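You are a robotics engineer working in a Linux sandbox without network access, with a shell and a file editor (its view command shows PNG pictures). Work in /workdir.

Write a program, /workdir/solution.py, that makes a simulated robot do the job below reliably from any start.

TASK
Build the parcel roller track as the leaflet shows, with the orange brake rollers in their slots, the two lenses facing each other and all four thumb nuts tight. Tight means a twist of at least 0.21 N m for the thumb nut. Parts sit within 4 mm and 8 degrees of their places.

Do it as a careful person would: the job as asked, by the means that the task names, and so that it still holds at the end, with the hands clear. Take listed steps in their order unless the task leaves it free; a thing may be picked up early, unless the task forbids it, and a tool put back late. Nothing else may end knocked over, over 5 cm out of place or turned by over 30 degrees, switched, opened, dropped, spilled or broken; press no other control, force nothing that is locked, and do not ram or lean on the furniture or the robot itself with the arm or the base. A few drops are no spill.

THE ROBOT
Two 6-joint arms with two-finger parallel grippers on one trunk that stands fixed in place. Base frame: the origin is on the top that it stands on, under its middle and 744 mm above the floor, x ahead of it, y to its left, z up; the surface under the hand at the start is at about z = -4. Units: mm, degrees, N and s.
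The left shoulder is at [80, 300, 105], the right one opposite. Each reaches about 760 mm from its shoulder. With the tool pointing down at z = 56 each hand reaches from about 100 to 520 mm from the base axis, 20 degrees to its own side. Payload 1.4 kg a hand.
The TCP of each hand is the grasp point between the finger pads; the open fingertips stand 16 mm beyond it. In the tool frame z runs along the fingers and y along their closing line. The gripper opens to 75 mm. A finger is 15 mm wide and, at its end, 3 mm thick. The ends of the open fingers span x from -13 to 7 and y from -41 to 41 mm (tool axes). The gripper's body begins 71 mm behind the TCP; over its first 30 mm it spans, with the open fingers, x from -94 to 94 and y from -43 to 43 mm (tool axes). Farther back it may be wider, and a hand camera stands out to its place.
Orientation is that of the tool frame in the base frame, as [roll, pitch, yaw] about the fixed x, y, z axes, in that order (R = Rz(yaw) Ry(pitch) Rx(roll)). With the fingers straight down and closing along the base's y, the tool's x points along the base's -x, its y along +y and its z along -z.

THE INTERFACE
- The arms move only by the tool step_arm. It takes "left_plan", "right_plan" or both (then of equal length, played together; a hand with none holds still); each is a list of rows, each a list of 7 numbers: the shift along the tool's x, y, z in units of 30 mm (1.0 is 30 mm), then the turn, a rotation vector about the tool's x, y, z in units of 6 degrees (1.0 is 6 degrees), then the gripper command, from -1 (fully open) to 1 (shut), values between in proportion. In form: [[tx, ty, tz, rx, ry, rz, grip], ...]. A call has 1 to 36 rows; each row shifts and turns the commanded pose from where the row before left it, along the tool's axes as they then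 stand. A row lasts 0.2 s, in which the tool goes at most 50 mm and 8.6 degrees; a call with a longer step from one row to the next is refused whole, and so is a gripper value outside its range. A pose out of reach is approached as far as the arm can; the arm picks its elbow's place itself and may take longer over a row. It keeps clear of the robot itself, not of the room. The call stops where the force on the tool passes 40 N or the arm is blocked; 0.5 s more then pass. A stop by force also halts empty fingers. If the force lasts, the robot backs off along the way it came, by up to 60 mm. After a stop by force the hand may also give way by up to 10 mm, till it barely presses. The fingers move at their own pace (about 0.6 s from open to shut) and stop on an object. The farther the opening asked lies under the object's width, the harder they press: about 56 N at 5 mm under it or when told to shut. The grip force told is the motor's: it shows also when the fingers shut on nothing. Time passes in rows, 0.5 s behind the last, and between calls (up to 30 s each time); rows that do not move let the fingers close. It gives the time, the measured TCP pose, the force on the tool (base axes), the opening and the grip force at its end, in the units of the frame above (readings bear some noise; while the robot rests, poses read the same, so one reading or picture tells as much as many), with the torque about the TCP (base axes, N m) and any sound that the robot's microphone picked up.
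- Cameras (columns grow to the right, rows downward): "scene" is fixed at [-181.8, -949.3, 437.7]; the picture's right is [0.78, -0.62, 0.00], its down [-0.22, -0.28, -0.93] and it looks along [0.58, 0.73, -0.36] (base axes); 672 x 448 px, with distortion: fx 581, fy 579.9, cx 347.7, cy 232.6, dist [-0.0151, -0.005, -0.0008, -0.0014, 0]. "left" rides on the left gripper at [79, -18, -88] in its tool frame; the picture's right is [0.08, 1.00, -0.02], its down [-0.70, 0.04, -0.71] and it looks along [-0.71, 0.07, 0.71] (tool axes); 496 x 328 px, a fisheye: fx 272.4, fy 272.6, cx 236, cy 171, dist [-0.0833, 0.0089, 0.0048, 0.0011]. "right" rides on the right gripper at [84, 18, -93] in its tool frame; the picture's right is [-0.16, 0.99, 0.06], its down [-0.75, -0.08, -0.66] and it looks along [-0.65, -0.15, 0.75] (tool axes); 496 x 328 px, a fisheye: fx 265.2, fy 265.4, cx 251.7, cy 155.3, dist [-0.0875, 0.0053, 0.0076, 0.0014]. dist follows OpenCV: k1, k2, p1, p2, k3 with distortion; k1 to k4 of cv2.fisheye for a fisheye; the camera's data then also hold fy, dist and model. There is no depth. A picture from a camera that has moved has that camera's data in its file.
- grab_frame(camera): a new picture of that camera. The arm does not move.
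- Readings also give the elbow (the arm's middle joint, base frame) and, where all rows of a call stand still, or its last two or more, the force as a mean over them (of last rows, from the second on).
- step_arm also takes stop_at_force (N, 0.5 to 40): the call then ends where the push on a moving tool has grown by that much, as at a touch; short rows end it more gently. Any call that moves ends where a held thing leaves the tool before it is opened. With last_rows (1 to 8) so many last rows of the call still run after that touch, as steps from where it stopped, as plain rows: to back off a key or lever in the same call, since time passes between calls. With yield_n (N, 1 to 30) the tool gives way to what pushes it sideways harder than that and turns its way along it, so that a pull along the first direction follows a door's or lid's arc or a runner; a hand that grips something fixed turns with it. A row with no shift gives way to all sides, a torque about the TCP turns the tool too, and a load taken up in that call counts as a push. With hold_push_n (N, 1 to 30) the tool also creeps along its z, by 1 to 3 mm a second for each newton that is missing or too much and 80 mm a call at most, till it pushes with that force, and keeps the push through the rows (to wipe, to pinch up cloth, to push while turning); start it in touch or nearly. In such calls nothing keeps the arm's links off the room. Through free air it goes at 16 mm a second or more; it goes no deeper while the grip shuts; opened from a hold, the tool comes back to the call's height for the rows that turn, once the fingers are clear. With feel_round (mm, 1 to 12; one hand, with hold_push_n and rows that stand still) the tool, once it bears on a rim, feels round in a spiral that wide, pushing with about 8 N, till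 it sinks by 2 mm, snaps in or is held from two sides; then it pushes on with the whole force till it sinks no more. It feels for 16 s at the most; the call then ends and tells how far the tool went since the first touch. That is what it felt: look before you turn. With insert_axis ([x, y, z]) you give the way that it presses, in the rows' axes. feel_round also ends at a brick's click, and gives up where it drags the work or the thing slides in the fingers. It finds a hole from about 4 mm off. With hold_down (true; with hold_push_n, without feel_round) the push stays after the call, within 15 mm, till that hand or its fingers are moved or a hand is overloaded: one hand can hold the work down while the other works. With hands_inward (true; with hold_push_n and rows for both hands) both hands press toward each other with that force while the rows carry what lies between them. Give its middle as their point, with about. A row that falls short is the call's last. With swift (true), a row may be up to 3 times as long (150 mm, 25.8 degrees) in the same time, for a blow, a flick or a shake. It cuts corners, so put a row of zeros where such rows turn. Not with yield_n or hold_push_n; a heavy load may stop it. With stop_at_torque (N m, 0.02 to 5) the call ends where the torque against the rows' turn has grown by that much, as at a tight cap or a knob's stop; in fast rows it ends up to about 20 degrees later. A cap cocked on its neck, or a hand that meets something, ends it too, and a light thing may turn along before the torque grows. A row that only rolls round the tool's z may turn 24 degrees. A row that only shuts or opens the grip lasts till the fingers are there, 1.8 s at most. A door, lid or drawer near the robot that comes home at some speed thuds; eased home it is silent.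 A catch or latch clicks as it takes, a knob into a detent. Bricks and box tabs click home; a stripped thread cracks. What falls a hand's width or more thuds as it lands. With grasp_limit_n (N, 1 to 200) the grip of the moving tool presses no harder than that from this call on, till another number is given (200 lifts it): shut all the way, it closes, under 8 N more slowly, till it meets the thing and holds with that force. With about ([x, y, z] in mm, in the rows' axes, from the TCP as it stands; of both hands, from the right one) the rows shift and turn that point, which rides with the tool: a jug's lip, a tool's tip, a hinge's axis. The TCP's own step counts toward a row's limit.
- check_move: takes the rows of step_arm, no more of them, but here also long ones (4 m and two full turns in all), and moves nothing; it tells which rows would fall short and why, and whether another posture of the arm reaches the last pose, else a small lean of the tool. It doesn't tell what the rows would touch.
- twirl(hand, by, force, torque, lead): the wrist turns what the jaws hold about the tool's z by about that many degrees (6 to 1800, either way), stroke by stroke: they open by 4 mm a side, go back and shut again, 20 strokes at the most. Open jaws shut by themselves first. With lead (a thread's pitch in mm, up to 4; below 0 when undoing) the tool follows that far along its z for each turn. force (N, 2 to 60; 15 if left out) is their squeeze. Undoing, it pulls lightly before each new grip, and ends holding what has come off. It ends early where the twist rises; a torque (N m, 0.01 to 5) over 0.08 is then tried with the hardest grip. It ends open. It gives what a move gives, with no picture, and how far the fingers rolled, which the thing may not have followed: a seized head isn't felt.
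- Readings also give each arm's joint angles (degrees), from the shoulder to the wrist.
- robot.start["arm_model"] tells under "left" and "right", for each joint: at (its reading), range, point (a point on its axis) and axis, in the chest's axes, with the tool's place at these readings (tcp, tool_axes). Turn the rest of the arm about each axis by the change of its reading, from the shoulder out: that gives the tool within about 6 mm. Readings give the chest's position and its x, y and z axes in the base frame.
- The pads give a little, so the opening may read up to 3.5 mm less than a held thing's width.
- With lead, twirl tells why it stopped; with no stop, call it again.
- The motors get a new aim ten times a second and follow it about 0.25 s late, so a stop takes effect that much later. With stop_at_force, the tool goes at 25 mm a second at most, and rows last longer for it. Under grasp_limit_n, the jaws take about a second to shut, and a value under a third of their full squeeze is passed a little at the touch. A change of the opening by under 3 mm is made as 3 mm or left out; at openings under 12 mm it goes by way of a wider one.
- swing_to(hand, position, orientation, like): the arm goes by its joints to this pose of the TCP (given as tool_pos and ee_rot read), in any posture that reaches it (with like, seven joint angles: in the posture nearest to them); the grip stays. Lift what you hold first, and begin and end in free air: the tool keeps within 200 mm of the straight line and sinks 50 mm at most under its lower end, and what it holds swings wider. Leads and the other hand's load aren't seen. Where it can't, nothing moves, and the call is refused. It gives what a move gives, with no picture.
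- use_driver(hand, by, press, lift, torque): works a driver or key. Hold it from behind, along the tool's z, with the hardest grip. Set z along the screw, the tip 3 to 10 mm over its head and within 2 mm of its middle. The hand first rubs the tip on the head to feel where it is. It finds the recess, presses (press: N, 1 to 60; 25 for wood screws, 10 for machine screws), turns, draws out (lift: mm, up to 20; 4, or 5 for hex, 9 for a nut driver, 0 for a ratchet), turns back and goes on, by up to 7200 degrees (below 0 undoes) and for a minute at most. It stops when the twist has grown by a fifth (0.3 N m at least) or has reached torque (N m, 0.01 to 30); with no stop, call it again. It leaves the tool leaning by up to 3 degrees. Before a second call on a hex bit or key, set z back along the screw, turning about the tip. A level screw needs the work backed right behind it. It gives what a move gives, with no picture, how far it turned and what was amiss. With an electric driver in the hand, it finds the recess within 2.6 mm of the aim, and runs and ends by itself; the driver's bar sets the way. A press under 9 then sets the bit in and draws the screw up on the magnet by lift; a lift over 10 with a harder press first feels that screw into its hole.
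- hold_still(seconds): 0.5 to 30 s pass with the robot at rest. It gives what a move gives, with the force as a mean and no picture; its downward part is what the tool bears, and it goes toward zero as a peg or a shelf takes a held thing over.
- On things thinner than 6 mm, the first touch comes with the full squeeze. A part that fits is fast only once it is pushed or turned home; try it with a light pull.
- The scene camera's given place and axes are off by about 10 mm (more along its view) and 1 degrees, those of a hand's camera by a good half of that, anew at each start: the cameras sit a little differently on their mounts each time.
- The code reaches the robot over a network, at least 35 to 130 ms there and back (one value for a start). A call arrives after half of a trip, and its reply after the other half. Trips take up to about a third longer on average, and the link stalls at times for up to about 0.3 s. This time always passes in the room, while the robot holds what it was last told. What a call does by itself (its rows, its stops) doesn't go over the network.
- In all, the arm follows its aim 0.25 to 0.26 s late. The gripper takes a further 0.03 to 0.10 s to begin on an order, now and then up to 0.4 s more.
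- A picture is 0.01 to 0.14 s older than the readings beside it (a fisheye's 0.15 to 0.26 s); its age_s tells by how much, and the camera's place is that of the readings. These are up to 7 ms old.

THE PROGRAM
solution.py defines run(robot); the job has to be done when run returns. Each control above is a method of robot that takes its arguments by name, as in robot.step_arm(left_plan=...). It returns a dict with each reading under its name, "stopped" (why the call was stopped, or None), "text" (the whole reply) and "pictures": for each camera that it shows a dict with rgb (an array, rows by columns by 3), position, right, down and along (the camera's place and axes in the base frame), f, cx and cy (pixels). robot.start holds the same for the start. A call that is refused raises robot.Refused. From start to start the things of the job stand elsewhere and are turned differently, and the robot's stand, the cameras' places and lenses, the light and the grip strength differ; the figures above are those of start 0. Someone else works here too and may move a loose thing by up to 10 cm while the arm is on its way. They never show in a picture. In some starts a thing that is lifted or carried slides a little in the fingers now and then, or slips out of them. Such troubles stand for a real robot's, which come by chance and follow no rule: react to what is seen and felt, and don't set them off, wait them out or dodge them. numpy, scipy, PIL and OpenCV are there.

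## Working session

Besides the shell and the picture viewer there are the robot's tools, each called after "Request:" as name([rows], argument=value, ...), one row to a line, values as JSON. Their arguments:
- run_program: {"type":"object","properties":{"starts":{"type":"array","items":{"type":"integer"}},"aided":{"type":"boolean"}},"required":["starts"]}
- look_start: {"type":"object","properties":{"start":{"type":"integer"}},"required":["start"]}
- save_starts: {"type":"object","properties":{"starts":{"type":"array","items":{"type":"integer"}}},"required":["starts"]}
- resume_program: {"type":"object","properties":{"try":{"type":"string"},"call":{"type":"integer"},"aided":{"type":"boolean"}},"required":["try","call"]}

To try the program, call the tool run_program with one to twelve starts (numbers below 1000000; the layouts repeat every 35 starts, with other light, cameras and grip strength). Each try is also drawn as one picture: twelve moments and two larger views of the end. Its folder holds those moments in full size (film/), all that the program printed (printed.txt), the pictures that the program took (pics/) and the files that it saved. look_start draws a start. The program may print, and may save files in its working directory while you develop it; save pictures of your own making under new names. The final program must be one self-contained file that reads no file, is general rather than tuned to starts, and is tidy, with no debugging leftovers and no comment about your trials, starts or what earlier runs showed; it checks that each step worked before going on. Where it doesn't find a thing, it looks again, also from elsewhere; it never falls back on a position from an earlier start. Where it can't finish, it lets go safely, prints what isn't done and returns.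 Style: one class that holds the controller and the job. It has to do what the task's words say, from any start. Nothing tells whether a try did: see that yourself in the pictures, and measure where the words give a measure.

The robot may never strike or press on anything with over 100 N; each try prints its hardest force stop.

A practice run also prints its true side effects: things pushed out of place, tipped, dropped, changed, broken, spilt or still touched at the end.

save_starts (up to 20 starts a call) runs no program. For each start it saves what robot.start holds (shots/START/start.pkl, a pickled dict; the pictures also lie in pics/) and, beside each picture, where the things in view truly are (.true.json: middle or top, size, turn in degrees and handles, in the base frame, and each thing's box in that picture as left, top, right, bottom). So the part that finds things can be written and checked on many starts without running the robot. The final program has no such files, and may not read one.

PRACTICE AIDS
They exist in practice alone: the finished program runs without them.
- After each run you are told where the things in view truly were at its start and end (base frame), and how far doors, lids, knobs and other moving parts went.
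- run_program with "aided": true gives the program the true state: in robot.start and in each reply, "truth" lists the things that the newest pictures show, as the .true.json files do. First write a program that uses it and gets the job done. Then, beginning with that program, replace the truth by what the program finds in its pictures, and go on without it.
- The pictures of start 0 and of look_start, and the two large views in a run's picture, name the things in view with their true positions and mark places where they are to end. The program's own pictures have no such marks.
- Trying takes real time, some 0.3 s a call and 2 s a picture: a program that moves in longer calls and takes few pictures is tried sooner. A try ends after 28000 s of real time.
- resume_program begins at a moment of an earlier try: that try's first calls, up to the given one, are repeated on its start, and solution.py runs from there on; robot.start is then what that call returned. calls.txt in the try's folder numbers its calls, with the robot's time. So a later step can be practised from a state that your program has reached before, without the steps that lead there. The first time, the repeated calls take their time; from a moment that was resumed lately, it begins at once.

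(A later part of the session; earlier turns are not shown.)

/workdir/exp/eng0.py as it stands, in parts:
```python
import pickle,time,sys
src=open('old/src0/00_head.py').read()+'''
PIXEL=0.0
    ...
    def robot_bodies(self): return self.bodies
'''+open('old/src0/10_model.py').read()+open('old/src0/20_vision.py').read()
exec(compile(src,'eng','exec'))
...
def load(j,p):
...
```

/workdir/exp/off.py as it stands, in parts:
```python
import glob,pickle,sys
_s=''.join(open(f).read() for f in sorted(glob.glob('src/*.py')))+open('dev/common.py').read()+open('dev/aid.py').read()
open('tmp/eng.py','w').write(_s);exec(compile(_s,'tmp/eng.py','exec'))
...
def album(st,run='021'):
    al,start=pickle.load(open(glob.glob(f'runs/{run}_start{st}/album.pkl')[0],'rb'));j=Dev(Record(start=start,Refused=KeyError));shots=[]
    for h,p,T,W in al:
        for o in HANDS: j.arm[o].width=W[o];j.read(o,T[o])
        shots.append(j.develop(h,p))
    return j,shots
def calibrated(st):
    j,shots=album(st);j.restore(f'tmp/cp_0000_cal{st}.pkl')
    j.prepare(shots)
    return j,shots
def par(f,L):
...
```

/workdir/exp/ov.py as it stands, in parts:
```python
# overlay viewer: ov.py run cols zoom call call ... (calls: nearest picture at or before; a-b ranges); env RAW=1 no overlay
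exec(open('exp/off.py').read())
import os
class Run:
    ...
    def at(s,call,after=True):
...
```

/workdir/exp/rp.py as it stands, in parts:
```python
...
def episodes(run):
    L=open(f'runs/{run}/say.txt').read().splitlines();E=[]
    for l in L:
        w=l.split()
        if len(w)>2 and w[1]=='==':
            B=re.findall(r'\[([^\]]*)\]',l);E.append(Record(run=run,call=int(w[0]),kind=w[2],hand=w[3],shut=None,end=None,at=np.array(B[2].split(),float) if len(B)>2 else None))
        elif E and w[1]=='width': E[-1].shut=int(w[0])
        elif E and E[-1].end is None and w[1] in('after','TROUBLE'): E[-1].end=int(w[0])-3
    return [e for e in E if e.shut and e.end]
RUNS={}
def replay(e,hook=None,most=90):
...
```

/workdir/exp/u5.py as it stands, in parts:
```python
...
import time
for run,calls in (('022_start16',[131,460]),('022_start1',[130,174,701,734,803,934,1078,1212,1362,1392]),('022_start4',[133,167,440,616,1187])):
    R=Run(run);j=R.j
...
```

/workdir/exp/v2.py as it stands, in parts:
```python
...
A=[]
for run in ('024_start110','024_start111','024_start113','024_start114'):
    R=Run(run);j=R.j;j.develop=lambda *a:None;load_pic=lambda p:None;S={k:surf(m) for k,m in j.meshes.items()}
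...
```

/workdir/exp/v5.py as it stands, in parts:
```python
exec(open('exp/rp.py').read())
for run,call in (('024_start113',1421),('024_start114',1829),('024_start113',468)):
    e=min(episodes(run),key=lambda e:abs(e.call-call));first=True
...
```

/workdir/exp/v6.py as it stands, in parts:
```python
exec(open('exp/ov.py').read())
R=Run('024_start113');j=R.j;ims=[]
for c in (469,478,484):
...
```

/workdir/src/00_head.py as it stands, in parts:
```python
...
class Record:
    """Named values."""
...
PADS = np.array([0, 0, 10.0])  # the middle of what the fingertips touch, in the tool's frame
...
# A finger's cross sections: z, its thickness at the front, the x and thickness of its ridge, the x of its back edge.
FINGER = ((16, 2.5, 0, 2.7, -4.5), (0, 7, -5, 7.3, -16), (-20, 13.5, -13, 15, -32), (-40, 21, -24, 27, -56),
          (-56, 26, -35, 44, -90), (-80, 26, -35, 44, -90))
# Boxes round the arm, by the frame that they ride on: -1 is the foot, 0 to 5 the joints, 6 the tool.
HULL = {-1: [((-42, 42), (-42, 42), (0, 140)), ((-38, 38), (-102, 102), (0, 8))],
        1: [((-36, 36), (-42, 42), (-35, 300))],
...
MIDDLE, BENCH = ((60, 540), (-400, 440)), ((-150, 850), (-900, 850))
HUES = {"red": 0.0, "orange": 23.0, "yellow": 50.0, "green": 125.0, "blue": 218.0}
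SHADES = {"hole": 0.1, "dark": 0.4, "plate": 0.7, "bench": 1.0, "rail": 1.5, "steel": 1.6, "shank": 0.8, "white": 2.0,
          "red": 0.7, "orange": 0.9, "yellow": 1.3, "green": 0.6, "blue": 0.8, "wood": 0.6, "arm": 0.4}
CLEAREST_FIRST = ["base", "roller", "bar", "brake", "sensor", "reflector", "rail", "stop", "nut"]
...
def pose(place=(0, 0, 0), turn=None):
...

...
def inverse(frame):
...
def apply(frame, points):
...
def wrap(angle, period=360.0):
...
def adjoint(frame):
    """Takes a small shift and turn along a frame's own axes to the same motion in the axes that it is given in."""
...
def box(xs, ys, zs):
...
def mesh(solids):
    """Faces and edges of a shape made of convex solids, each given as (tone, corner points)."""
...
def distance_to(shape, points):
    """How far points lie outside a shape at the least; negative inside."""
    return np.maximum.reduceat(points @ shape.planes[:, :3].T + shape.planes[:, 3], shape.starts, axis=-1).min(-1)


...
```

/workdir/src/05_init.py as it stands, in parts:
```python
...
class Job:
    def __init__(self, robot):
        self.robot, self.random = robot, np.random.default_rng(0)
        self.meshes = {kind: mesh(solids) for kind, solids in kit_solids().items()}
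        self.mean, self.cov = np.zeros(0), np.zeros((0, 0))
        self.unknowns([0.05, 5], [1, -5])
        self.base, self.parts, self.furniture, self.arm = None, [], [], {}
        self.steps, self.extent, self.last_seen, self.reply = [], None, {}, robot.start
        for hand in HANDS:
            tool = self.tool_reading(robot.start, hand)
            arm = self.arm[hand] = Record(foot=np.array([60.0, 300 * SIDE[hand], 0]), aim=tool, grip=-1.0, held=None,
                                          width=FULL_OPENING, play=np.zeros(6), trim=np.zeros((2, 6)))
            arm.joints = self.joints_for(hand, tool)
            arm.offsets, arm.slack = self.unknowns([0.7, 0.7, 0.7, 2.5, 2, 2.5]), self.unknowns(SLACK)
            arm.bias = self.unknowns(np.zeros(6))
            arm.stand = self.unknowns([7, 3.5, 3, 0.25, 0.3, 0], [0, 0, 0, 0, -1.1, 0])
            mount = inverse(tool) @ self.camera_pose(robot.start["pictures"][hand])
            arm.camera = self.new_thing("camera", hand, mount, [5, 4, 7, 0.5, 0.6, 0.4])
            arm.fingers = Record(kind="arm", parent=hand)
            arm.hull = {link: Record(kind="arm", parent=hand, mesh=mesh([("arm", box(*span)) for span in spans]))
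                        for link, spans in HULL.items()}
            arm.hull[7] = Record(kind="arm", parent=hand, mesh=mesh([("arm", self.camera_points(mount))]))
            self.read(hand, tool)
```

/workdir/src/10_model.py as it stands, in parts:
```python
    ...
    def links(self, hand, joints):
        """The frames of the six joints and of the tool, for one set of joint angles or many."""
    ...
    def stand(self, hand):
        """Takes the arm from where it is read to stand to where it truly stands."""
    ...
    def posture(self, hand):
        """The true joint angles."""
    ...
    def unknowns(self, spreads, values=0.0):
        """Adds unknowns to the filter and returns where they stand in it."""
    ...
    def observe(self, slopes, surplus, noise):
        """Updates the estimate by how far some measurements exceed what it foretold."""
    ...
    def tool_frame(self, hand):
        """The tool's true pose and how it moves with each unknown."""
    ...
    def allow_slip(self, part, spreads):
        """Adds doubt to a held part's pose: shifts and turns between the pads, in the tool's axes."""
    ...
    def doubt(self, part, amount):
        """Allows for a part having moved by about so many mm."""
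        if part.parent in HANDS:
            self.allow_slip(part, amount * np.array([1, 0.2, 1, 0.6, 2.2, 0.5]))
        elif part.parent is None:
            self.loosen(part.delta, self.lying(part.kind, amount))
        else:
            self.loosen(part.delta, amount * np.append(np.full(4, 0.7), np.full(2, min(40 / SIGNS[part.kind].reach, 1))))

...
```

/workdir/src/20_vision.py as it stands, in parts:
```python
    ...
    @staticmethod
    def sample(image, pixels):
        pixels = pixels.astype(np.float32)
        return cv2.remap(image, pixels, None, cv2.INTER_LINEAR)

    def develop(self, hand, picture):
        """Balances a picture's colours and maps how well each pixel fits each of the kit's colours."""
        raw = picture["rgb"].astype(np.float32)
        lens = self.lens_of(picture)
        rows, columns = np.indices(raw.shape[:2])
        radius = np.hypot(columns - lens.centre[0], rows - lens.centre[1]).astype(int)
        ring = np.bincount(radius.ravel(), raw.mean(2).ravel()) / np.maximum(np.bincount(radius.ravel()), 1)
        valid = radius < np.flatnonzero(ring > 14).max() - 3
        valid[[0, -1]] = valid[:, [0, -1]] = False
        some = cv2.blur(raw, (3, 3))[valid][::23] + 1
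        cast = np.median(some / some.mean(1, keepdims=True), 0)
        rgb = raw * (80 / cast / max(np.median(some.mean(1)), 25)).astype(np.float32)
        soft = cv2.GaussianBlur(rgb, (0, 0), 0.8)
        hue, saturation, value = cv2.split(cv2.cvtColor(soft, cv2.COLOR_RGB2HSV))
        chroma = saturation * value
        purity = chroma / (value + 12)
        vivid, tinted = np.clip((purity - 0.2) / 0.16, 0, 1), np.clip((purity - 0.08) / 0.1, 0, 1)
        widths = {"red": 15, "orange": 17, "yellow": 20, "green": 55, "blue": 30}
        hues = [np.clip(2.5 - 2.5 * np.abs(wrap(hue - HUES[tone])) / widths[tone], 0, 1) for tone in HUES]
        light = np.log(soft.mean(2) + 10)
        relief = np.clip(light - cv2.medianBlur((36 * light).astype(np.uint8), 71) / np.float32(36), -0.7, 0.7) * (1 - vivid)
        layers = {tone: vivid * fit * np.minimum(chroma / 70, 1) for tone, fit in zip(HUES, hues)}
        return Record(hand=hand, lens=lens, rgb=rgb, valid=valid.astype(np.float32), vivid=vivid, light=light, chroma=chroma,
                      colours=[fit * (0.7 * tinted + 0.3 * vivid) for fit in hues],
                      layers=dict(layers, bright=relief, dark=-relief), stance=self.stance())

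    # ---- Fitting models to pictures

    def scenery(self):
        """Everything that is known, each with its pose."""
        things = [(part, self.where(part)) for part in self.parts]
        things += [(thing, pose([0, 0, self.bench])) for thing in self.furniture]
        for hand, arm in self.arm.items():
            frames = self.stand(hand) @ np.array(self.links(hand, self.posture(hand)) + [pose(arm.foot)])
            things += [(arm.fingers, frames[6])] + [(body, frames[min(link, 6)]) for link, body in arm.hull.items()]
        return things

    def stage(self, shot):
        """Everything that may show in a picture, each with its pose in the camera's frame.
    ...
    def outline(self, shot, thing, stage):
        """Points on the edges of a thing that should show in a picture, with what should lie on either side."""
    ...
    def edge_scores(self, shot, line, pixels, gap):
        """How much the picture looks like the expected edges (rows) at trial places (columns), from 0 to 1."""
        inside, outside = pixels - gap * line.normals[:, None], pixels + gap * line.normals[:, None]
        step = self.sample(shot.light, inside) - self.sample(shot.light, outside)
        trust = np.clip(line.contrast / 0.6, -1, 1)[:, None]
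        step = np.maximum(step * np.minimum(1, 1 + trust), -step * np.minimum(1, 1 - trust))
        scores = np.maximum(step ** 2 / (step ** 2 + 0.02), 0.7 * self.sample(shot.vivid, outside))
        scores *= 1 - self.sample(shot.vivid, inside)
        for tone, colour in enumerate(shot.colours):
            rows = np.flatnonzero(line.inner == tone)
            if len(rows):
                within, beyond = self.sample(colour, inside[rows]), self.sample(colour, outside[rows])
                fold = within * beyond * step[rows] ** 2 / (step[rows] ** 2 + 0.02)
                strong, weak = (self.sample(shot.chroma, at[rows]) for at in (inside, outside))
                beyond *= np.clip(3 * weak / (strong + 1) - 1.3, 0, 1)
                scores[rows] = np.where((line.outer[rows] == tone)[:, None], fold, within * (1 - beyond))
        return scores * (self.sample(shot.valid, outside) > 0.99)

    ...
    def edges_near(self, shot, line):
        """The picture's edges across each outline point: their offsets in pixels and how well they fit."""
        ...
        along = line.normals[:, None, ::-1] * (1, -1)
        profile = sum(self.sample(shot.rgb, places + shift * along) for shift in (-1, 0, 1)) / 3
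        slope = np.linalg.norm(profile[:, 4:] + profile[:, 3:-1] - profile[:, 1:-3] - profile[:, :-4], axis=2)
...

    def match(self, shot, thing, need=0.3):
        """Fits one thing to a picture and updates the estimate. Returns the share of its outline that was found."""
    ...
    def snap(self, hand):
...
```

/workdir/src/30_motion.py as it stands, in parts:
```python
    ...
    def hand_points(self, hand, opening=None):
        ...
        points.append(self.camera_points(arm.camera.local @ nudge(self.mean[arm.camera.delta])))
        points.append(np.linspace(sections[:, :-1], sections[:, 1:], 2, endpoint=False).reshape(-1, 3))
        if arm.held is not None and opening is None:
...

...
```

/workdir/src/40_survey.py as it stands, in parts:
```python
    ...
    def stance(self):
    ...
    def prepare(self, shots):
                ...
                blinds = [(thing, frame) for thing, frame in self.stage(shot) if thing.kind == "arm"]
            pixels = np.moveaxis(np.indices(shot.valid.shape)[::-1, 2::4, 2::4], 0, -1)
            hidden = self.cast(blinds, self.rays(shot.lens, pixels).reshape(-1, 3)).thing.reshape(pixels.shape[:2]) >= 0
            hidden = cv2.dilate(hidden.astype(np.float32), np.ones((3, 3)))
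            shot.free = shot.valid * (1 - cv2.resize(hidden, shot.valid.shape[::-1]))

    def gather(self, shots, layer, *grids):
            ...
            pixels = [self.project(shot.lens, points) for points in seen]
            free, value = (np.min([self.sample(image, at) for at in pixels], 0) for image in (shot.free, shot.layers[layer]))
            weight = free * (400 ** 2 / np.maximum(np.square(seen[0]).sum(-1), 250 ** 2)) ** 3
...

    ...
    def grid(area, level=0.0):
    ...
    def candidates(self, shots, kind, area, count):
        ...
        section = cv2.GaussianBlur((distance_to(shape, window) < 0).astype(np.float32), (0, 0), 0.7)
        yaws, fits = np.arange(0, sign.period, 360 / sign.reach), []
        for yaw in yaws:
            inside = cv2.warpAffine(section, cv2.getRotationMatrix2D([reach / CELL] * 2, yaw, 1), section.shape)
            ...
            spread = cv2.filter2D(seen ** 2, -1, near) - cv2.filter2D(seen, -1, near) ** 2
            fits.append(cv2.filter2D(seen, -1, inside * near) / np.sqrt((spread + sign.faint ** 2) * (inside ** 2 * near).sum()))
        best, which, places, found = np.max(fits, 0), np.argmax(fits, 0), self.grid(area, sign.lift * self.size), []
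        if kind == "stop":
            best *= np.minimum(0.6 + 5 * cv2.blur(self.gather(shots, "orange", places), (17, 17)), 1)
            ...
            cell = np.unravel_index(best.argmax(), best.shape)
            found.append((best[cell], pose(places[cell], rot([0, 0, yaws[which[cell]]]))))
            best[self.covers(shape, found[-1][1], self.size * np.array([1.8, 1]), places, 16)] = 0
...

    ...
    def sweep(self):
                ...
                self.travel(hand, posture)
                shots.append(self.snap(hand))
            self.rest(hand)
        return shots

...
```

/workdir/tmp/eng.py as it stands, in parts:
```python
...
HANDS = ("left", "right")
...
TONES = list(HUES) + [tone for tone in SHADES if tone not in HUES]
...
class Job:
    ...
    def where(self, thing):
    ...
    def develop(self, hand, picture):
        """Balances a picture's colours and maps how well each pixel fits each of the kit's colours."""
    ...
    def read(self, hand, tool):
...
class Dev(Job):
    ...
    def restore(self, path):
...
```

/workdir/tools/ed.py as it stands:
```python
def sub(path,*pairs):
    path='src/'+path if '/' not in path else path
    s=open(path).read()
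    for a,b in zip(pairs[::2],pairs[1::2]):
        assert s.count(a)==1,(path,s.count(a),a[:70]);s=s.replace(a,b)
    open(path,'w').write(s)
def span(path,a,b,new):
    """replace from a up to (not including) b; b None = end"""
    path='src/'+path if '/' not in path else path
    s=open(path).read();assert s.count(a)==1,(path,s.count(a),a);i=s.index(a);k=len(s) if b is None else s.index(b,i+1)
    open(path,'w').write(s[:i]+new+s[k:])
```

View /workdir/tmp/a.png

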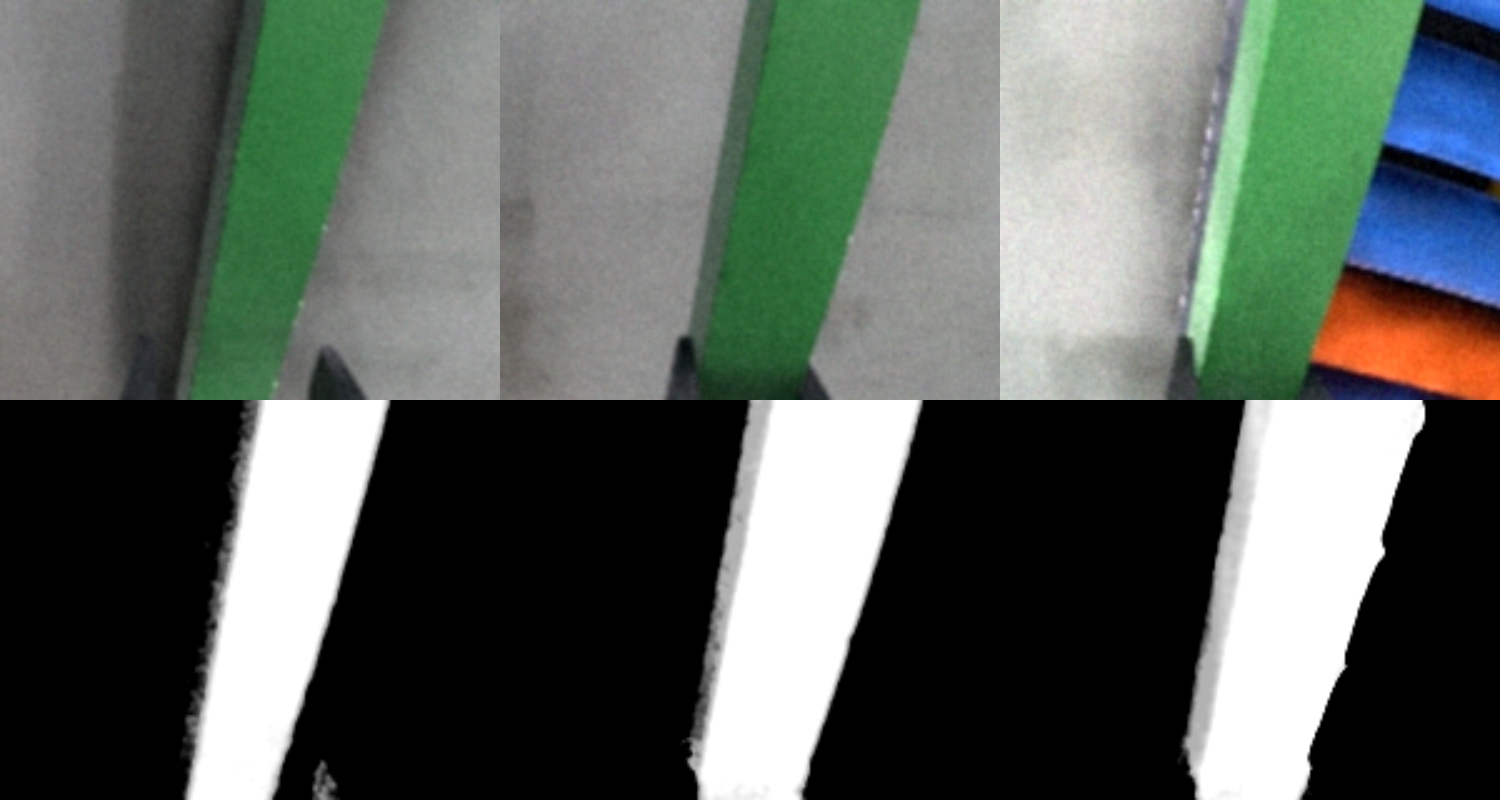

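```bash
cd /workdir; cp -r src tmp/src_v2; python3 - <<'E'
exec(open('tools/ed.py').read())
sub('20_vision.py','''                fold = within * beyond * step[rows] ** 2 / (step[rows] ** 2 + 0.02)
                strong, weak = (self.sample(shot.chroma, at[rows]) for at in (inside, outside))
''','''                strong, weak = (self.sample(shot.chroma, at[rows]) for at in (inside, outside))
                change = step[rows] ** 2 + (0.4 * np.log((strong + 8) / (weak + 8))) ** 2
                fold = within * beyond * change / (change + 0.02)
''')
E
cat > exp/v7.py <<'E'
exec(open('exp/ov.py').read())
from collections import defaultdict
def f(run):
    R=Run(run);j=R.j;S=defaultdict(list)
    for n in R.snaps[30::2]:
        if 'after' not in n: continue
        sh=R.at(n['call']);st=j.stage(sh);eye=j.where(j.arm[sh.hand].camera)[:3,3]
        for p,s in zip(j.parts,n['shares']):
            if not s or np.linalg.norm(j.where(p)[:3,3]-eye)>260 or np.abs(j.mean[p.delta]).max()>3 and p.parent in HANDS: continue
            l=j.outline(sh,p,st)
            if l is None: continue
            fo,fi=j.edges_near(sh,l);sup=lambda o:np.minimum(1.5*(fi*np.exp(-.5*((fo-o)/.8)**2)).sum(1),1)
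            step=(j.sample(sh.light,(l.pixels-2*l.normals)[None])-j.sample(sh.light,(l.pixels+2*l.normals)[None]))[0]
            for a in zip(l.inner,l.outer,sup(0),(sup(3.5)+sup(-3.5))/2,step,l.contrast): S[TONES[a[0]],TONES[a[1]]].append(a[2:])
    return S
SS=par(f,['024_start110','024_start111','024_start113','024_start114','022_start1','023_start3']);S=defaultdict(list)
for s in SS:
    for k,v in s.items(): S[k]+=v
for k,v in sorted(S.items()):
    v=np.array(v)
    if len(v)>700: print(*k,len(v),'sup %.2f off %.2f'%tuple(v[:,:2].mean(0)),'step',np.percentile(v[:,2],(10,50,90)),'model %.2f'%v[:,3].mean(),'agree %.2f'%np.mean(v[:,2]*v[:,3]>0))
E
time OMP_NUM_THREADS=1 python3 exp/v7.py
```

```text
blue bench 9911 sup 0.91 off 0.06 step [-0.4   0.07  0.58] model -0.38 agree 0.43
blue blue 19345 sup 0.76 off 0.12 step [-0.22  0.74  1.35] model 0.18 agree 0.73
blue green 7434 sup 0.74 off 0.07 step [-0.01  0.31  0.58] model 0.62 agree 0.90
blue orange 7241 sup 0.93 off 0.02 step [0.72 1.08 1.49] model 0.20 agree 1.00
blue plate 84843 sup 0.83 off 0.05 step [0.28 0.81 1.4 ] model -0.08 agree 0.39
blue rail 29021 sup 0.63 off 0.10 step [-0.49  0.14  0.62] model -0.46 agree 0.37
blue steel 1969 sup 0.80 off 0.09 step [-0.7  -0.19  0.44] model -0.65 agree 0.66
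blue wood 10178 sup 0.89 off 0.08 step [0.13 0.54 0.94] model 0.09 agree 0.69
blue yellow 7105 sup 0.78 off 0.03 step [-0.41  0.31  1.12] model -0.73 agree 0.30
dark bench 12652 sup 0.94 off 0.04 step [-1.11 -0.7  -0.34] model -1.04 agree 0.99
dark blue 1832 sup 0.81 off 0.02 step [-0.99 -0.1   0.29] model -0.63 agree 0.57
dark dark 10509 sup 0.51 off 0.07 step [-0.47 -0.    0.44] model -0.01 agree 0.45
dark green 7577 sup 0.77 off 0.06 step [-0.53 -0.15  0.32] model -0.60 agree 0.65
dark plate 3351 sup 0.30 off 0.07 step [-0.37  0.1   0.66] model -0.72 agree 0.40
dark wood 1204 sup 0.78 off 0.06 step [-0.84 -0.42  0.26] model -0.38 agree 0.76
green bench 15188 sup 0.90 off 0.03 step [-0.52 -0.26  0.07] model -0.58 agree 0.86
green blue 4383 sup 0.75 off 0.03 step [-0.47  0.22  0.75] model -0.30 agree 0.42
green green 16918 sup 0.69 off 0.03 step [-0.88 -0.09  0.44] model -0.04 agree 0.75
green orange 1665 sup 0.75 off 0.02 step [-0.47  0.44  1.11] model -0.40 agree 0.35
green plate 3234 sup 0.75 off 0.05 step [-0.07  0.29  1.18] model -0.19 agree 0.16
green rail 9351 sup 0.67 off 0.08 step [-0.58 -0.22  0.3 ] model -0.95 agree 0.74
hole dark 7079 sup 0.71 off 0.07 step [-1.07 -0.7   0.33] model -1.39 agree 0.83
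hole plate 7632 sup 0.82 off 0.10 step [-1.47 -0.93 -0.25] model -1.91 agree 0.96
orange bench 4097 sup 0.95 off 0.04 step [-0.44 -0.02  0.39] model -0.28 agree 0.53
orange blue 10118 sup 0.98 off 0.00 step [0.6  1.01 1.34] model 0.43 agree 0.98
orange green 2676 sup 0.85 off 0.05 step [-0.14  0.32  0.62] model 0.74 agree 0.82
orange orange 1610 sup 0.51 off 0.16 step [-0.49  0.01  0.53] model -0.00 agree 0.60
orange plate 15888 sup 0.79 off 0.08 step [-0.07  0.89  1.49] model -0.01 agree 0.54
orange rail 6356 sup 0.64 off 0.09 step [-0.88 -0.2   0.55] model -0.34 agree 0.61
orange wood 5191 sup 0.89 off 0.07 step [0.09 0.47 0.93] model 0.19 agree 0.76
orange yellow 1378 sup 0.88 off 0.10 step [0.2  1.   1.62] model -0.55 agree 0.06
plate bench 17709 sup 0.45 off 0.18 step [-0.39 -0.12  0.18] model -0.36 agree 0.72
plate plate 7584 sup 0.66 off 0.27 step [-1.17 -0.41  0.15] model -0.32 agree 0.86
plate wood 849 sup 0.77 off 0.26 step [-0.08  0.59  0.96] model 0.35 agree 0.87
rail bench 14093 sup 0.76 off 0.07 step [0.   0.37 0.77] model 0.34 agree 0.90
rail blue 2274 sup 0.76 off 0.12 step [-0.13  0.65  1.33] model 0.88 agree 0.88
rail plate 25445 sup 0.81 off 0.08 step [0.16 0.66 1.45] model 0.58 agree 0.97
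rail rail 49717 sup 0.63 off 0.18 step [-0.82 -0.11  0.72] model -0.07 agree 0.80
rail steel 3028 sup 0.51 off 0.24 step [-0.3   0.3   0.75] model -0.07 agree 0.36
red bench 5070 sup 0.94 off 0.02 step [-0.71 -0.42 -0.08] model -0.60 agree 0.93
red red 2989 sup 0.66 off 0.05 step [-0.38  0.06  0.39] model -0.02 agree 0.44
shank bench 1040 sup 0.56 off 0.10 step [-0.62 -0.34 -0.02] model -0.58 agree 0.91
shank rail 1255 sup 0.55 off 0.13 step [-0.77 -0.38  0.05] model -0.98 agree 0.87
steel bench 8394 sup 0.58 off 0.15 step [-0.01  0.35  0.83] model 0.33 agree 0.89
steel blue 1178 sup 0.23 off 0.11 step [-0.27  0.01  0.48] model 0.94 agree 0.52
steel plate 1952 sup 0.43 off 0.13 step [-0.06  0.55  1.03] model 0.72 agree 0.88
steel rail 8356 sup 0.57 off 0.25 step [-0.11  0.41  0.82] model 0.22 agree 0.70
steel shank 706 sup 0.24 off 0.17 step [-0.12  0.16  0.54] model 0.69 agree 0.75
steel steel 874 sup 0.50 off 0.23 step [-0.46  0.    0.47] model 0.06 agree 0.60
yellow bench 2821 sup 0.92 off 0.05 step [-0.37  0.03  0.35] model 0.01 agree 0.49
yellow plate 13559 sup 0.91 off 0.01 step [0.34 0.52 0.7 ] model 0.60 agree 0.97
yellow yellow 2085 sup 0.61 off 0.10 step [-0.34 -0.    0.33] model -0.07 agree 0.37
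real	1m2.480s
user	1m10.967s
sys	0m1.507s
```

```bash
cd /workdir; python3 - <<'E'
import re
exec(open('tools/ed.py').read())
sub('20_vision.py','''    def sample(image, pixels):
        pixels = pixels.astype(np.float32)
        return cv2.remap(image, pixels, None, cv2.INTER_LINEAR)
''','''    def sample(shot, layer, pixels):
        return cv2.remap(np.asarray(shot.layers[layer], np.float32), pixels.astype(np.float32), None, cv2.INTER_LINEAR)
''')
span('20_vision.py','        widths = {"red": 15','    # ---- Fitting','''        light = np.log(soft.mean(2) + 10)
        relief = np.clip(light - cv2.medianBlur((36 * light).astype(np.uint8), 71) / np.float32(36), -0.7, 0.7) * (1 - vivid)
        layers = dict(rgb=rgb, valid=valid, vivid=vivid, light=light, chroma=chroma, bright=relief, dark=-relief)
        for tone, (middle, width) in HUES.items():
            fit = np.clip(2.5 - 2.5 * np.abs(wrap(hue - middle)) / width, 0, 1)
            layers[tone] = vivid * fit * np.minimum(chroma / 70, 1)
            layers[tone, "tint"] = fit * (0.7 * tinted + 0.3 * vivid)
        return Record(hand=hand, lens=lens, shape=valid.shape, layers=layers, stance=self.stance())

''')
sub('20_vision.py','''        for tone, colour in enumerate(shot.colours):''','''        for tone, name in enumerate(HUES):''',
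'within, beyond = self.sample(colour, inside[rows]), self.sample(colour, outside[rows])','within, beyond = (self.sample(shot, (name, "tint"), at[rows]) for at in (inside, outside))')
sub('00_head.py','HUES = {"red": 0.0, "orange": 23.0, "yellow": 50.0, "green": 125.0, "blue": 218.0}','HUES = {"red": (0, 15), "orange": (23, 17), "yellow": (50, 20), "green": (125, 55), "blue": (218, 30)}  # middle and spread','"dark": 0.4,','"dark": 0.65,')
sub('40_survey.py','np.indices(shot.valid.shape)','np.indices(shot.shape)','shot.free = shot.valid * (1 - cv2.resize(hidden, shot.valid.shape[::-1]))','shot.layers["free"] = shot.layers["valid"] * (cv2.resize(hidden, shot.shape[::-1]) < 0.5)',
'(np.min([self.sample(image, at) for at in pixels], 0) for image in (shot.free, shot.layers[layer]))','(np.min([self.sample(shot, name, at) for at in pixels], 0) for name in ("free", layer))',
'''                shots.append(self.snap(hand))
''','''                shots.append(shot := self.snap(hand))
                shot.layers = {name: layer.astype(np.float16) for name, layer in shot.layers.items()}
''',
'''        yaws, fits = np.arange(0, sign.period, 360 / sign.reach), []
        for yaw in yaws:''','''        best, yaws = np.zeros((2, *seen.shape))
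        for yaw in np.arange(0, sign.period, 360 / sign.reach):''',
'''            fits.append(cv2.filter2D(seen, -1, inside * near) / np.sqrt((spread + sign.faint ** 2) * (inside ** 2 * near).sum()))
        best, which, places, found = np.max(fits, 0), np.argmax(fits, 0), self.grid(area, sign.lift * self.size), []
''','''            fit = cv2.filter2D(seen, -1, inside * near) / np.sqrt((spread + sign.faint ** 2) * (inside ** 2 * near).sum())
            best, yaws = np.maximum(best, fit), np.where(fit > best, yaw, yaws)
        places, found = self.grid(area, sign.lift * self.size), []
''','yaws[which[cell]]','yaws[cell]')
for f in ('20_vision.py','40_survey.py'):
    s=open('src/'+f).read();s=re.sub(r'self\.sample\(shot\.(\w+),',r'self.sample(shot, "\1",',s);open('src/'+f,'w').write(s)
for f in ('dev/aid.py','exp/off.py'):
    s=open(f).read();open(f,'w').write(s.replace('shot.rgb',"np.float32(shot.layers['rgb'])").replace('s.rgb',"s.layers['rgb']"))
sub('exp/off.py',"j,shots=album(st);j.restore(f'tmp/cp_0000_cal{st}.pkl')","j,shots=album(st);H={h:j.arm[h].hull for h in HANDS};j.restore(f'tmp/cp_0000_cal{st}.pkl')\n    for h in HANDS:j.arm[h].hull=H[h];j.arm[h].bias=j.unknowns(np.zeros(6))")
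# start pose, static foot, finger hull
sub('05_init.py','[7, 3.5, 3, 0.25, 0.3, 0]','[12, 4, 3, 0.25, 0.3, 0]','''            self.read(hand, tool)
''','''            self.read(hand, tool)
            frame, slopes = self.tool_frame(hand)
            self.observe(adjoint(pose(-frame[:3, 3]))[:2] @ slopes, (tool - frame)[:2, 3], [3, 3])
''')
sub('20_vision.py','''            frames = self.stand(hand) @ np.array(self.links(hand, self.posture(hand)) + [pose(arm.foot)])''','''            frames = [*self.stand(hand) @ np.array(self.links(hand, self.posture(hand))), pose(arm.foot)]''')
sub('00_head.py','(-20, 13.5, -13, 15, -32), (-40, 21, -24, 27, -56)','(-20, 13.5, -15, 18, -40), (-40, 21, -27, 35, -71)','((-42, 42), (-42, 42), (0, 140))','((-45, 55), (-42, 42), (0, 140))')
sub('30_motion.py','''        points.append(np.linspace(sections[:, :-1], sections[:, 1:], 2, endpoint=False).reshape(-1, 3))''','''        sections = np.concatenate([sections, np.linspace(sections[:, :, 2], sections[:, :, 3], 5, axis=2)[:, :, 1:-1]], 2)
        points.append(np.linspace(sections[:, :-1], sections[:, 1:], 2, endpoint=False).reshape(-1, 3))''')
# slips
sub('10_model.py','''            self.allow_slip(part, amount * np.array([1, 0.2, 1, 0.6, 2.2, 0.5]))''','''            self.allow_slip(part, np.minimum(amount, [50, 0.5, 50, 0.5, 50, 0.5]) * [1, 0.2, 1.3, 0.6, 2.2, 0.5])''')
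E
grep -n "shot\.\(rgb\|valid\|free\|vivid\|light\|chroma\|colours\)" src/*; OMP_NUM_THREADS=1 python3 exp/mem.py | cut -c1-80; cat > exp/v8.py <<'E'
# trial statistics for the held part: unmoved and with made-up slides
exec(open('exp/rp.py').read())
def trials(j,shot,part,amounts=(.25,2.5,6)):
    start=(j.mean,j.cov);C=j.size*box(*zip(part.mesh.low,part.mesh.high));C[:,0]=np.clip(C[:,0],-50,50);out=[]
    for a in amounts:
        j.mean,j.cov=(x.copy() for x in start);j.doubt(part,a);s=j.match(shot,part,need=0);out.append((s or 0,part.points,apply(j.where(part),C)))
    j.mean,j.cov=start;return out,apply(j.where(part),C)
def f(e):
    res=[];rng=np.random.default_rng(e.call)
    def hook(j,h,part):
        shot=Job.snap(j,h);eye=j.where(j.arm[h].camera)[:3,3]
        if h==e.hand:
            T,P=trials(j,shot,part);d=lambda A,B:np.linalg.norm(A-B,axis=1).max()
            res.append((e.run,j.call,e.kind,0,[(s,n,d(Q,P),d(Q,P)) for s,n,Q in T]))
            if rng.random()<.5:
                m=j.mean;j.mean=m.copy();k=rng.choice([4,8,16]);j.mean[part.delta]+=adjoint(inverse(part.local)@pose(PADS))@(k*np.array([rng.normal()*.3,0,-rng.uniform(.3,1),0,rng.normal()*.5,0]))
                T,P2=trials(j,shot,part);j.mean=m;res.append((e.run,j.call,e.kind,d(P,P2),[(s,n,d(Q,P2),d(Q,P)) for s,n,Q in T]))
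        for t in sorted(j.parts,key=lambda t:CLEAREST_FIRST.index(t.kind)):
            if t is part: j.doubt(t,.25)
            if np.linalg.norm(j.where(t)[:3,3]-eye)<300: t.share=j.match(shot,t)
        return True
    for _ in replay(e,hook,most=26): pass
    return res
E=[e for r in ('024_start110','024_start111','024_start113','024_start114') for e in episodes(r) if (e.run,e.call)!=('024_start111',165) and (e.kind!='roller' or e.call%3==0)]
pickle.dump(sum(par(f,E),[]),open('tmp/slips.pkl','wb'))
E
time OMP_NUM_THREADS=1 python3 exp/v8.py
```

```text
import VmHWM 90 RssAnon 42 RssFile 48 0
album VmHWM 395 RssAnon 341 RssFile 54 1
0 sizes [1.15 1.01 1.15 1.01 1.15 1.02 1.13 1.02 1.13 1.03]
base VmHWM 409 RssAnon 350 RssFile 58 18
0 leaflet [489.89  -1.55   4.06 434.83] 0.3524412
0 leaflet [ 540.87 -821.74    3.48  440.59] 0.16710754
0 slots -118.0 [-1.   -0.97 -0.96 -0.93  1.   -0.87  0.99 -0.93]
[4 6]
leaflet VmHWM 409 RssAnon 350 RssFile 58 20
rail VmHWM 434 RssAnon 359 RssFile 58 24
bar VmHWM 434 RssAnon 372 RssFile 58 27
roller VmHWM 434 RssAnon 372 RssFile 58 30
brake VmHWM 434 RssAnon 372 RssFile 58 32
sensor VmHWM 457 RssAnon 359 RssFile 59 34
reflector VmHWM 457 RssAnon 359 RssFile 59 36
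stop VmHWM 477 RssAnon 359 RssFile 59 40
nut VmHWM 477 RssAnon 373 RssFile 59 42
racks VmHWM 477 RssAnon 373 RssFile 59 43
plan VmHWM 785 RssAnon 374 RssFile 59 48
plan nut VmHWM 785 RssAnon 374 RssFile 59 52multiprocessing.pool.RemoteTraceback: 
"""
Traceback (most recent call last):
  File "/workdir/exp/v8.py", line 22, in f
    for _ in replay(e,hook,most=26): pass
             ~~~~~~^^^^^^^^^^^^^^^^
  File "<string>", line 16, in replay
IndexError: list index out of range
"""

The above exception was the direct cause of the following exception:

Traceback (most recent call last):
  File "/workdir/exp/v8.py", line 25, in <module>
    pickle.dump(sum(par(f,E),[]),open('tmp/slips.pkl','wb'))
                    ~~~^^^^^
  File "<string>", line 32, in par
IndexError: list index out of range

real	0m14.101s
user	0m22.663s
sys	0m0.468s
```

```bash
cd /workdir; python3 - <<'E'
exec(open('tools/ed.py').read())
sub('00_head.py','''    return np.maximum.reduceat(points @ shape.planes[:, :3].T + shape.planes[:, 3], shape.starts, axis=-1).min(-1)
''','''    flat, least = points.reshape(-1, 3).T, np.inf
    for planes in np.split(shape.planes, shape.starts[1:]):
        least = np.minimum(least, (planes[:, :3] @ flat + planes[:, 3:]).max(0))
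    return least.reshape(points.shape[:-1])
''')
sub('exp/rp.py',"return [e for e in E if e.shut and e.end]","return [e for e in E if e.shut and e.end and glob.glob(f'runs/{run}/cp_{e.call:04d}_*.pkl')]")
sub('exp/off.py',"shots.append(j.develop(h,p))","shots.append(s:=j.develop(h,p));s.layers={k:v.astype(np.float16) for k,v in s.layers.items()}")
E
OMP_NUM_THREADS=1 python3 exp/mem.py | cut -c1-80 | tail -5;  time OMP_NUM_THREADS=1 python3 exp/v8.py
```

```text
stop VmHWM 367 RssAnon 229 RssFile 59 50
nut VmHWM 367 RssAnon 235 RssFile 59 52
racks VmHWM 367 RssAnon 229 RssFile 59 54
plan VmHWM 367 RssAnon 229 RssFile 59 58
plan nut VmHWM 367 RssAnon 229 RssFile 59 61
real	1m44.833s
user	2m3.053s
sys	0m2.373s
```

```bash
cd /workdir; cat > exp/v9.py <<'E'
import pickle,numpy as np
R=pickle.load(open('tmp/slips.pkl','rb'))
print('unmoved, alternatives that gain > .06 and are > 2.5 mm off')
for r in R:
    T=r[4]
    if r[3]==0 and any(t[0]-T[0][0]>.06 and t[2]>2.5 for t in T[1:]): print(r[0][-3:],r[1],r[2],' | '.join('%.2f n%d d%.0f'%t[:3] for t in T))
for k in ('rail','bar','roller','brake','nut','sensor','reflector','stop'):
    A=np.array([r[4][0][0] for r in R if r[2]==k and r[3]==0]);B=[r for r in R if r[2]==k and r[3]>3.5]
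    ok=[r for r in B if min(t[3] for t in r[4])<max(3,.3*r[3])];gain=np.array([max(t[0] for t in r[4])-r[4][0][0] for r in B])
    print(k,len(A),'H0',np.percentile(A,(0,5,50)).round(2),'| slid',len(B),'found',len(ok),'H0',np.percentile([r[4][0][0] for r in B],(10,50,90)).round(2),'best',np.percentile([max(t[0] for t in r[4]) for r in B],(10,50,90)).round(2),'gain',np.percentile(gain,(10,25,50)).round(2),'err',np.percentile([max(r[4])[3] for r in B],(50,75,90)).round(1))
E
python3 exp/v9.py
```

```text
unmoved, alternatives that gain > .06 and are > 2.5 mm off
111 395 brake 0.66 n168 d1 | 0.72 n167 d4 | 0.73 n166 d4
111 463 bar 0.49 n109 d1 | 0.58 n109 d4 | 0.59 n113 d7
114 1842 stop 0.57 n155 d2 | 0.69 n157 d3 | 0.61 n159 d6
114 1858 stop 0.51 n105 d1 | 0.42 n96 d19 | 0.66 n62 d11
rail 46 H0 [0.51 0.53 0.67] | slid 11 found 10 H0 [0.1  0.33 0.73] best [0.52 0.72 0.8 ] gain [0.04 0.22 0.34] err [0.3 0.5 0.6]
bar 46 H0 [0.49 0.61 0.85] | slid 24 found 15 H0 [0.1  0.72 0.87] best [0.7  0.84 0.94] gain [0.   0.   0.03] err [3.2 5.  7.3]
roller 36 H0 [0.68 0.72 0.78] | slid 15 found 15 H0 [0.32 0.55 0.71] best [0.75 0.77 0.81] gain [0.03 0.08 0.23] err [1.5 1.9 2. ]
brake 48 H0 [0.59 0.66 0.78] | slid 23 found 21 H0 [0.   0.36 0.58] best [0.72 0.8  0.86] gain [0.07 0.33 0.47] err [1.3 2.1 2.3]
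nut 105 H0 [0.58 0.65 0.76] | slid 41 found 41 H0 [0.05 0.21 0.77] best [0.69 0.77 0.85] gain [0.03 0.21 0.54] err [0.6 0.7 1.1]
sensor 24 H0 [0.81 0.82 0.9 ] | slid 13 found 13 H0 [0.33 0.44 0.55] best [0.83 0.86 0.95] gain [0.38 0.39 0.42] err [0.7 1.1 1.5]
reflector 12 H0 [0.59 0.6  0.77] | slid 6 found 6 H0 [0.11 0.39 0.76] best [0.69 0.79 0.82] gain [0.04 0.12 0.34] err [1.6 2.8 3.4]
stop 32 H0 [0.46 0.5  0.71] | slid 18 found 15 H0 [0.   0.54 0.73] best [0.48 0.72 0.77] gain [0.02 0.03 0.09] err [1.2 2.8 6.9]
```

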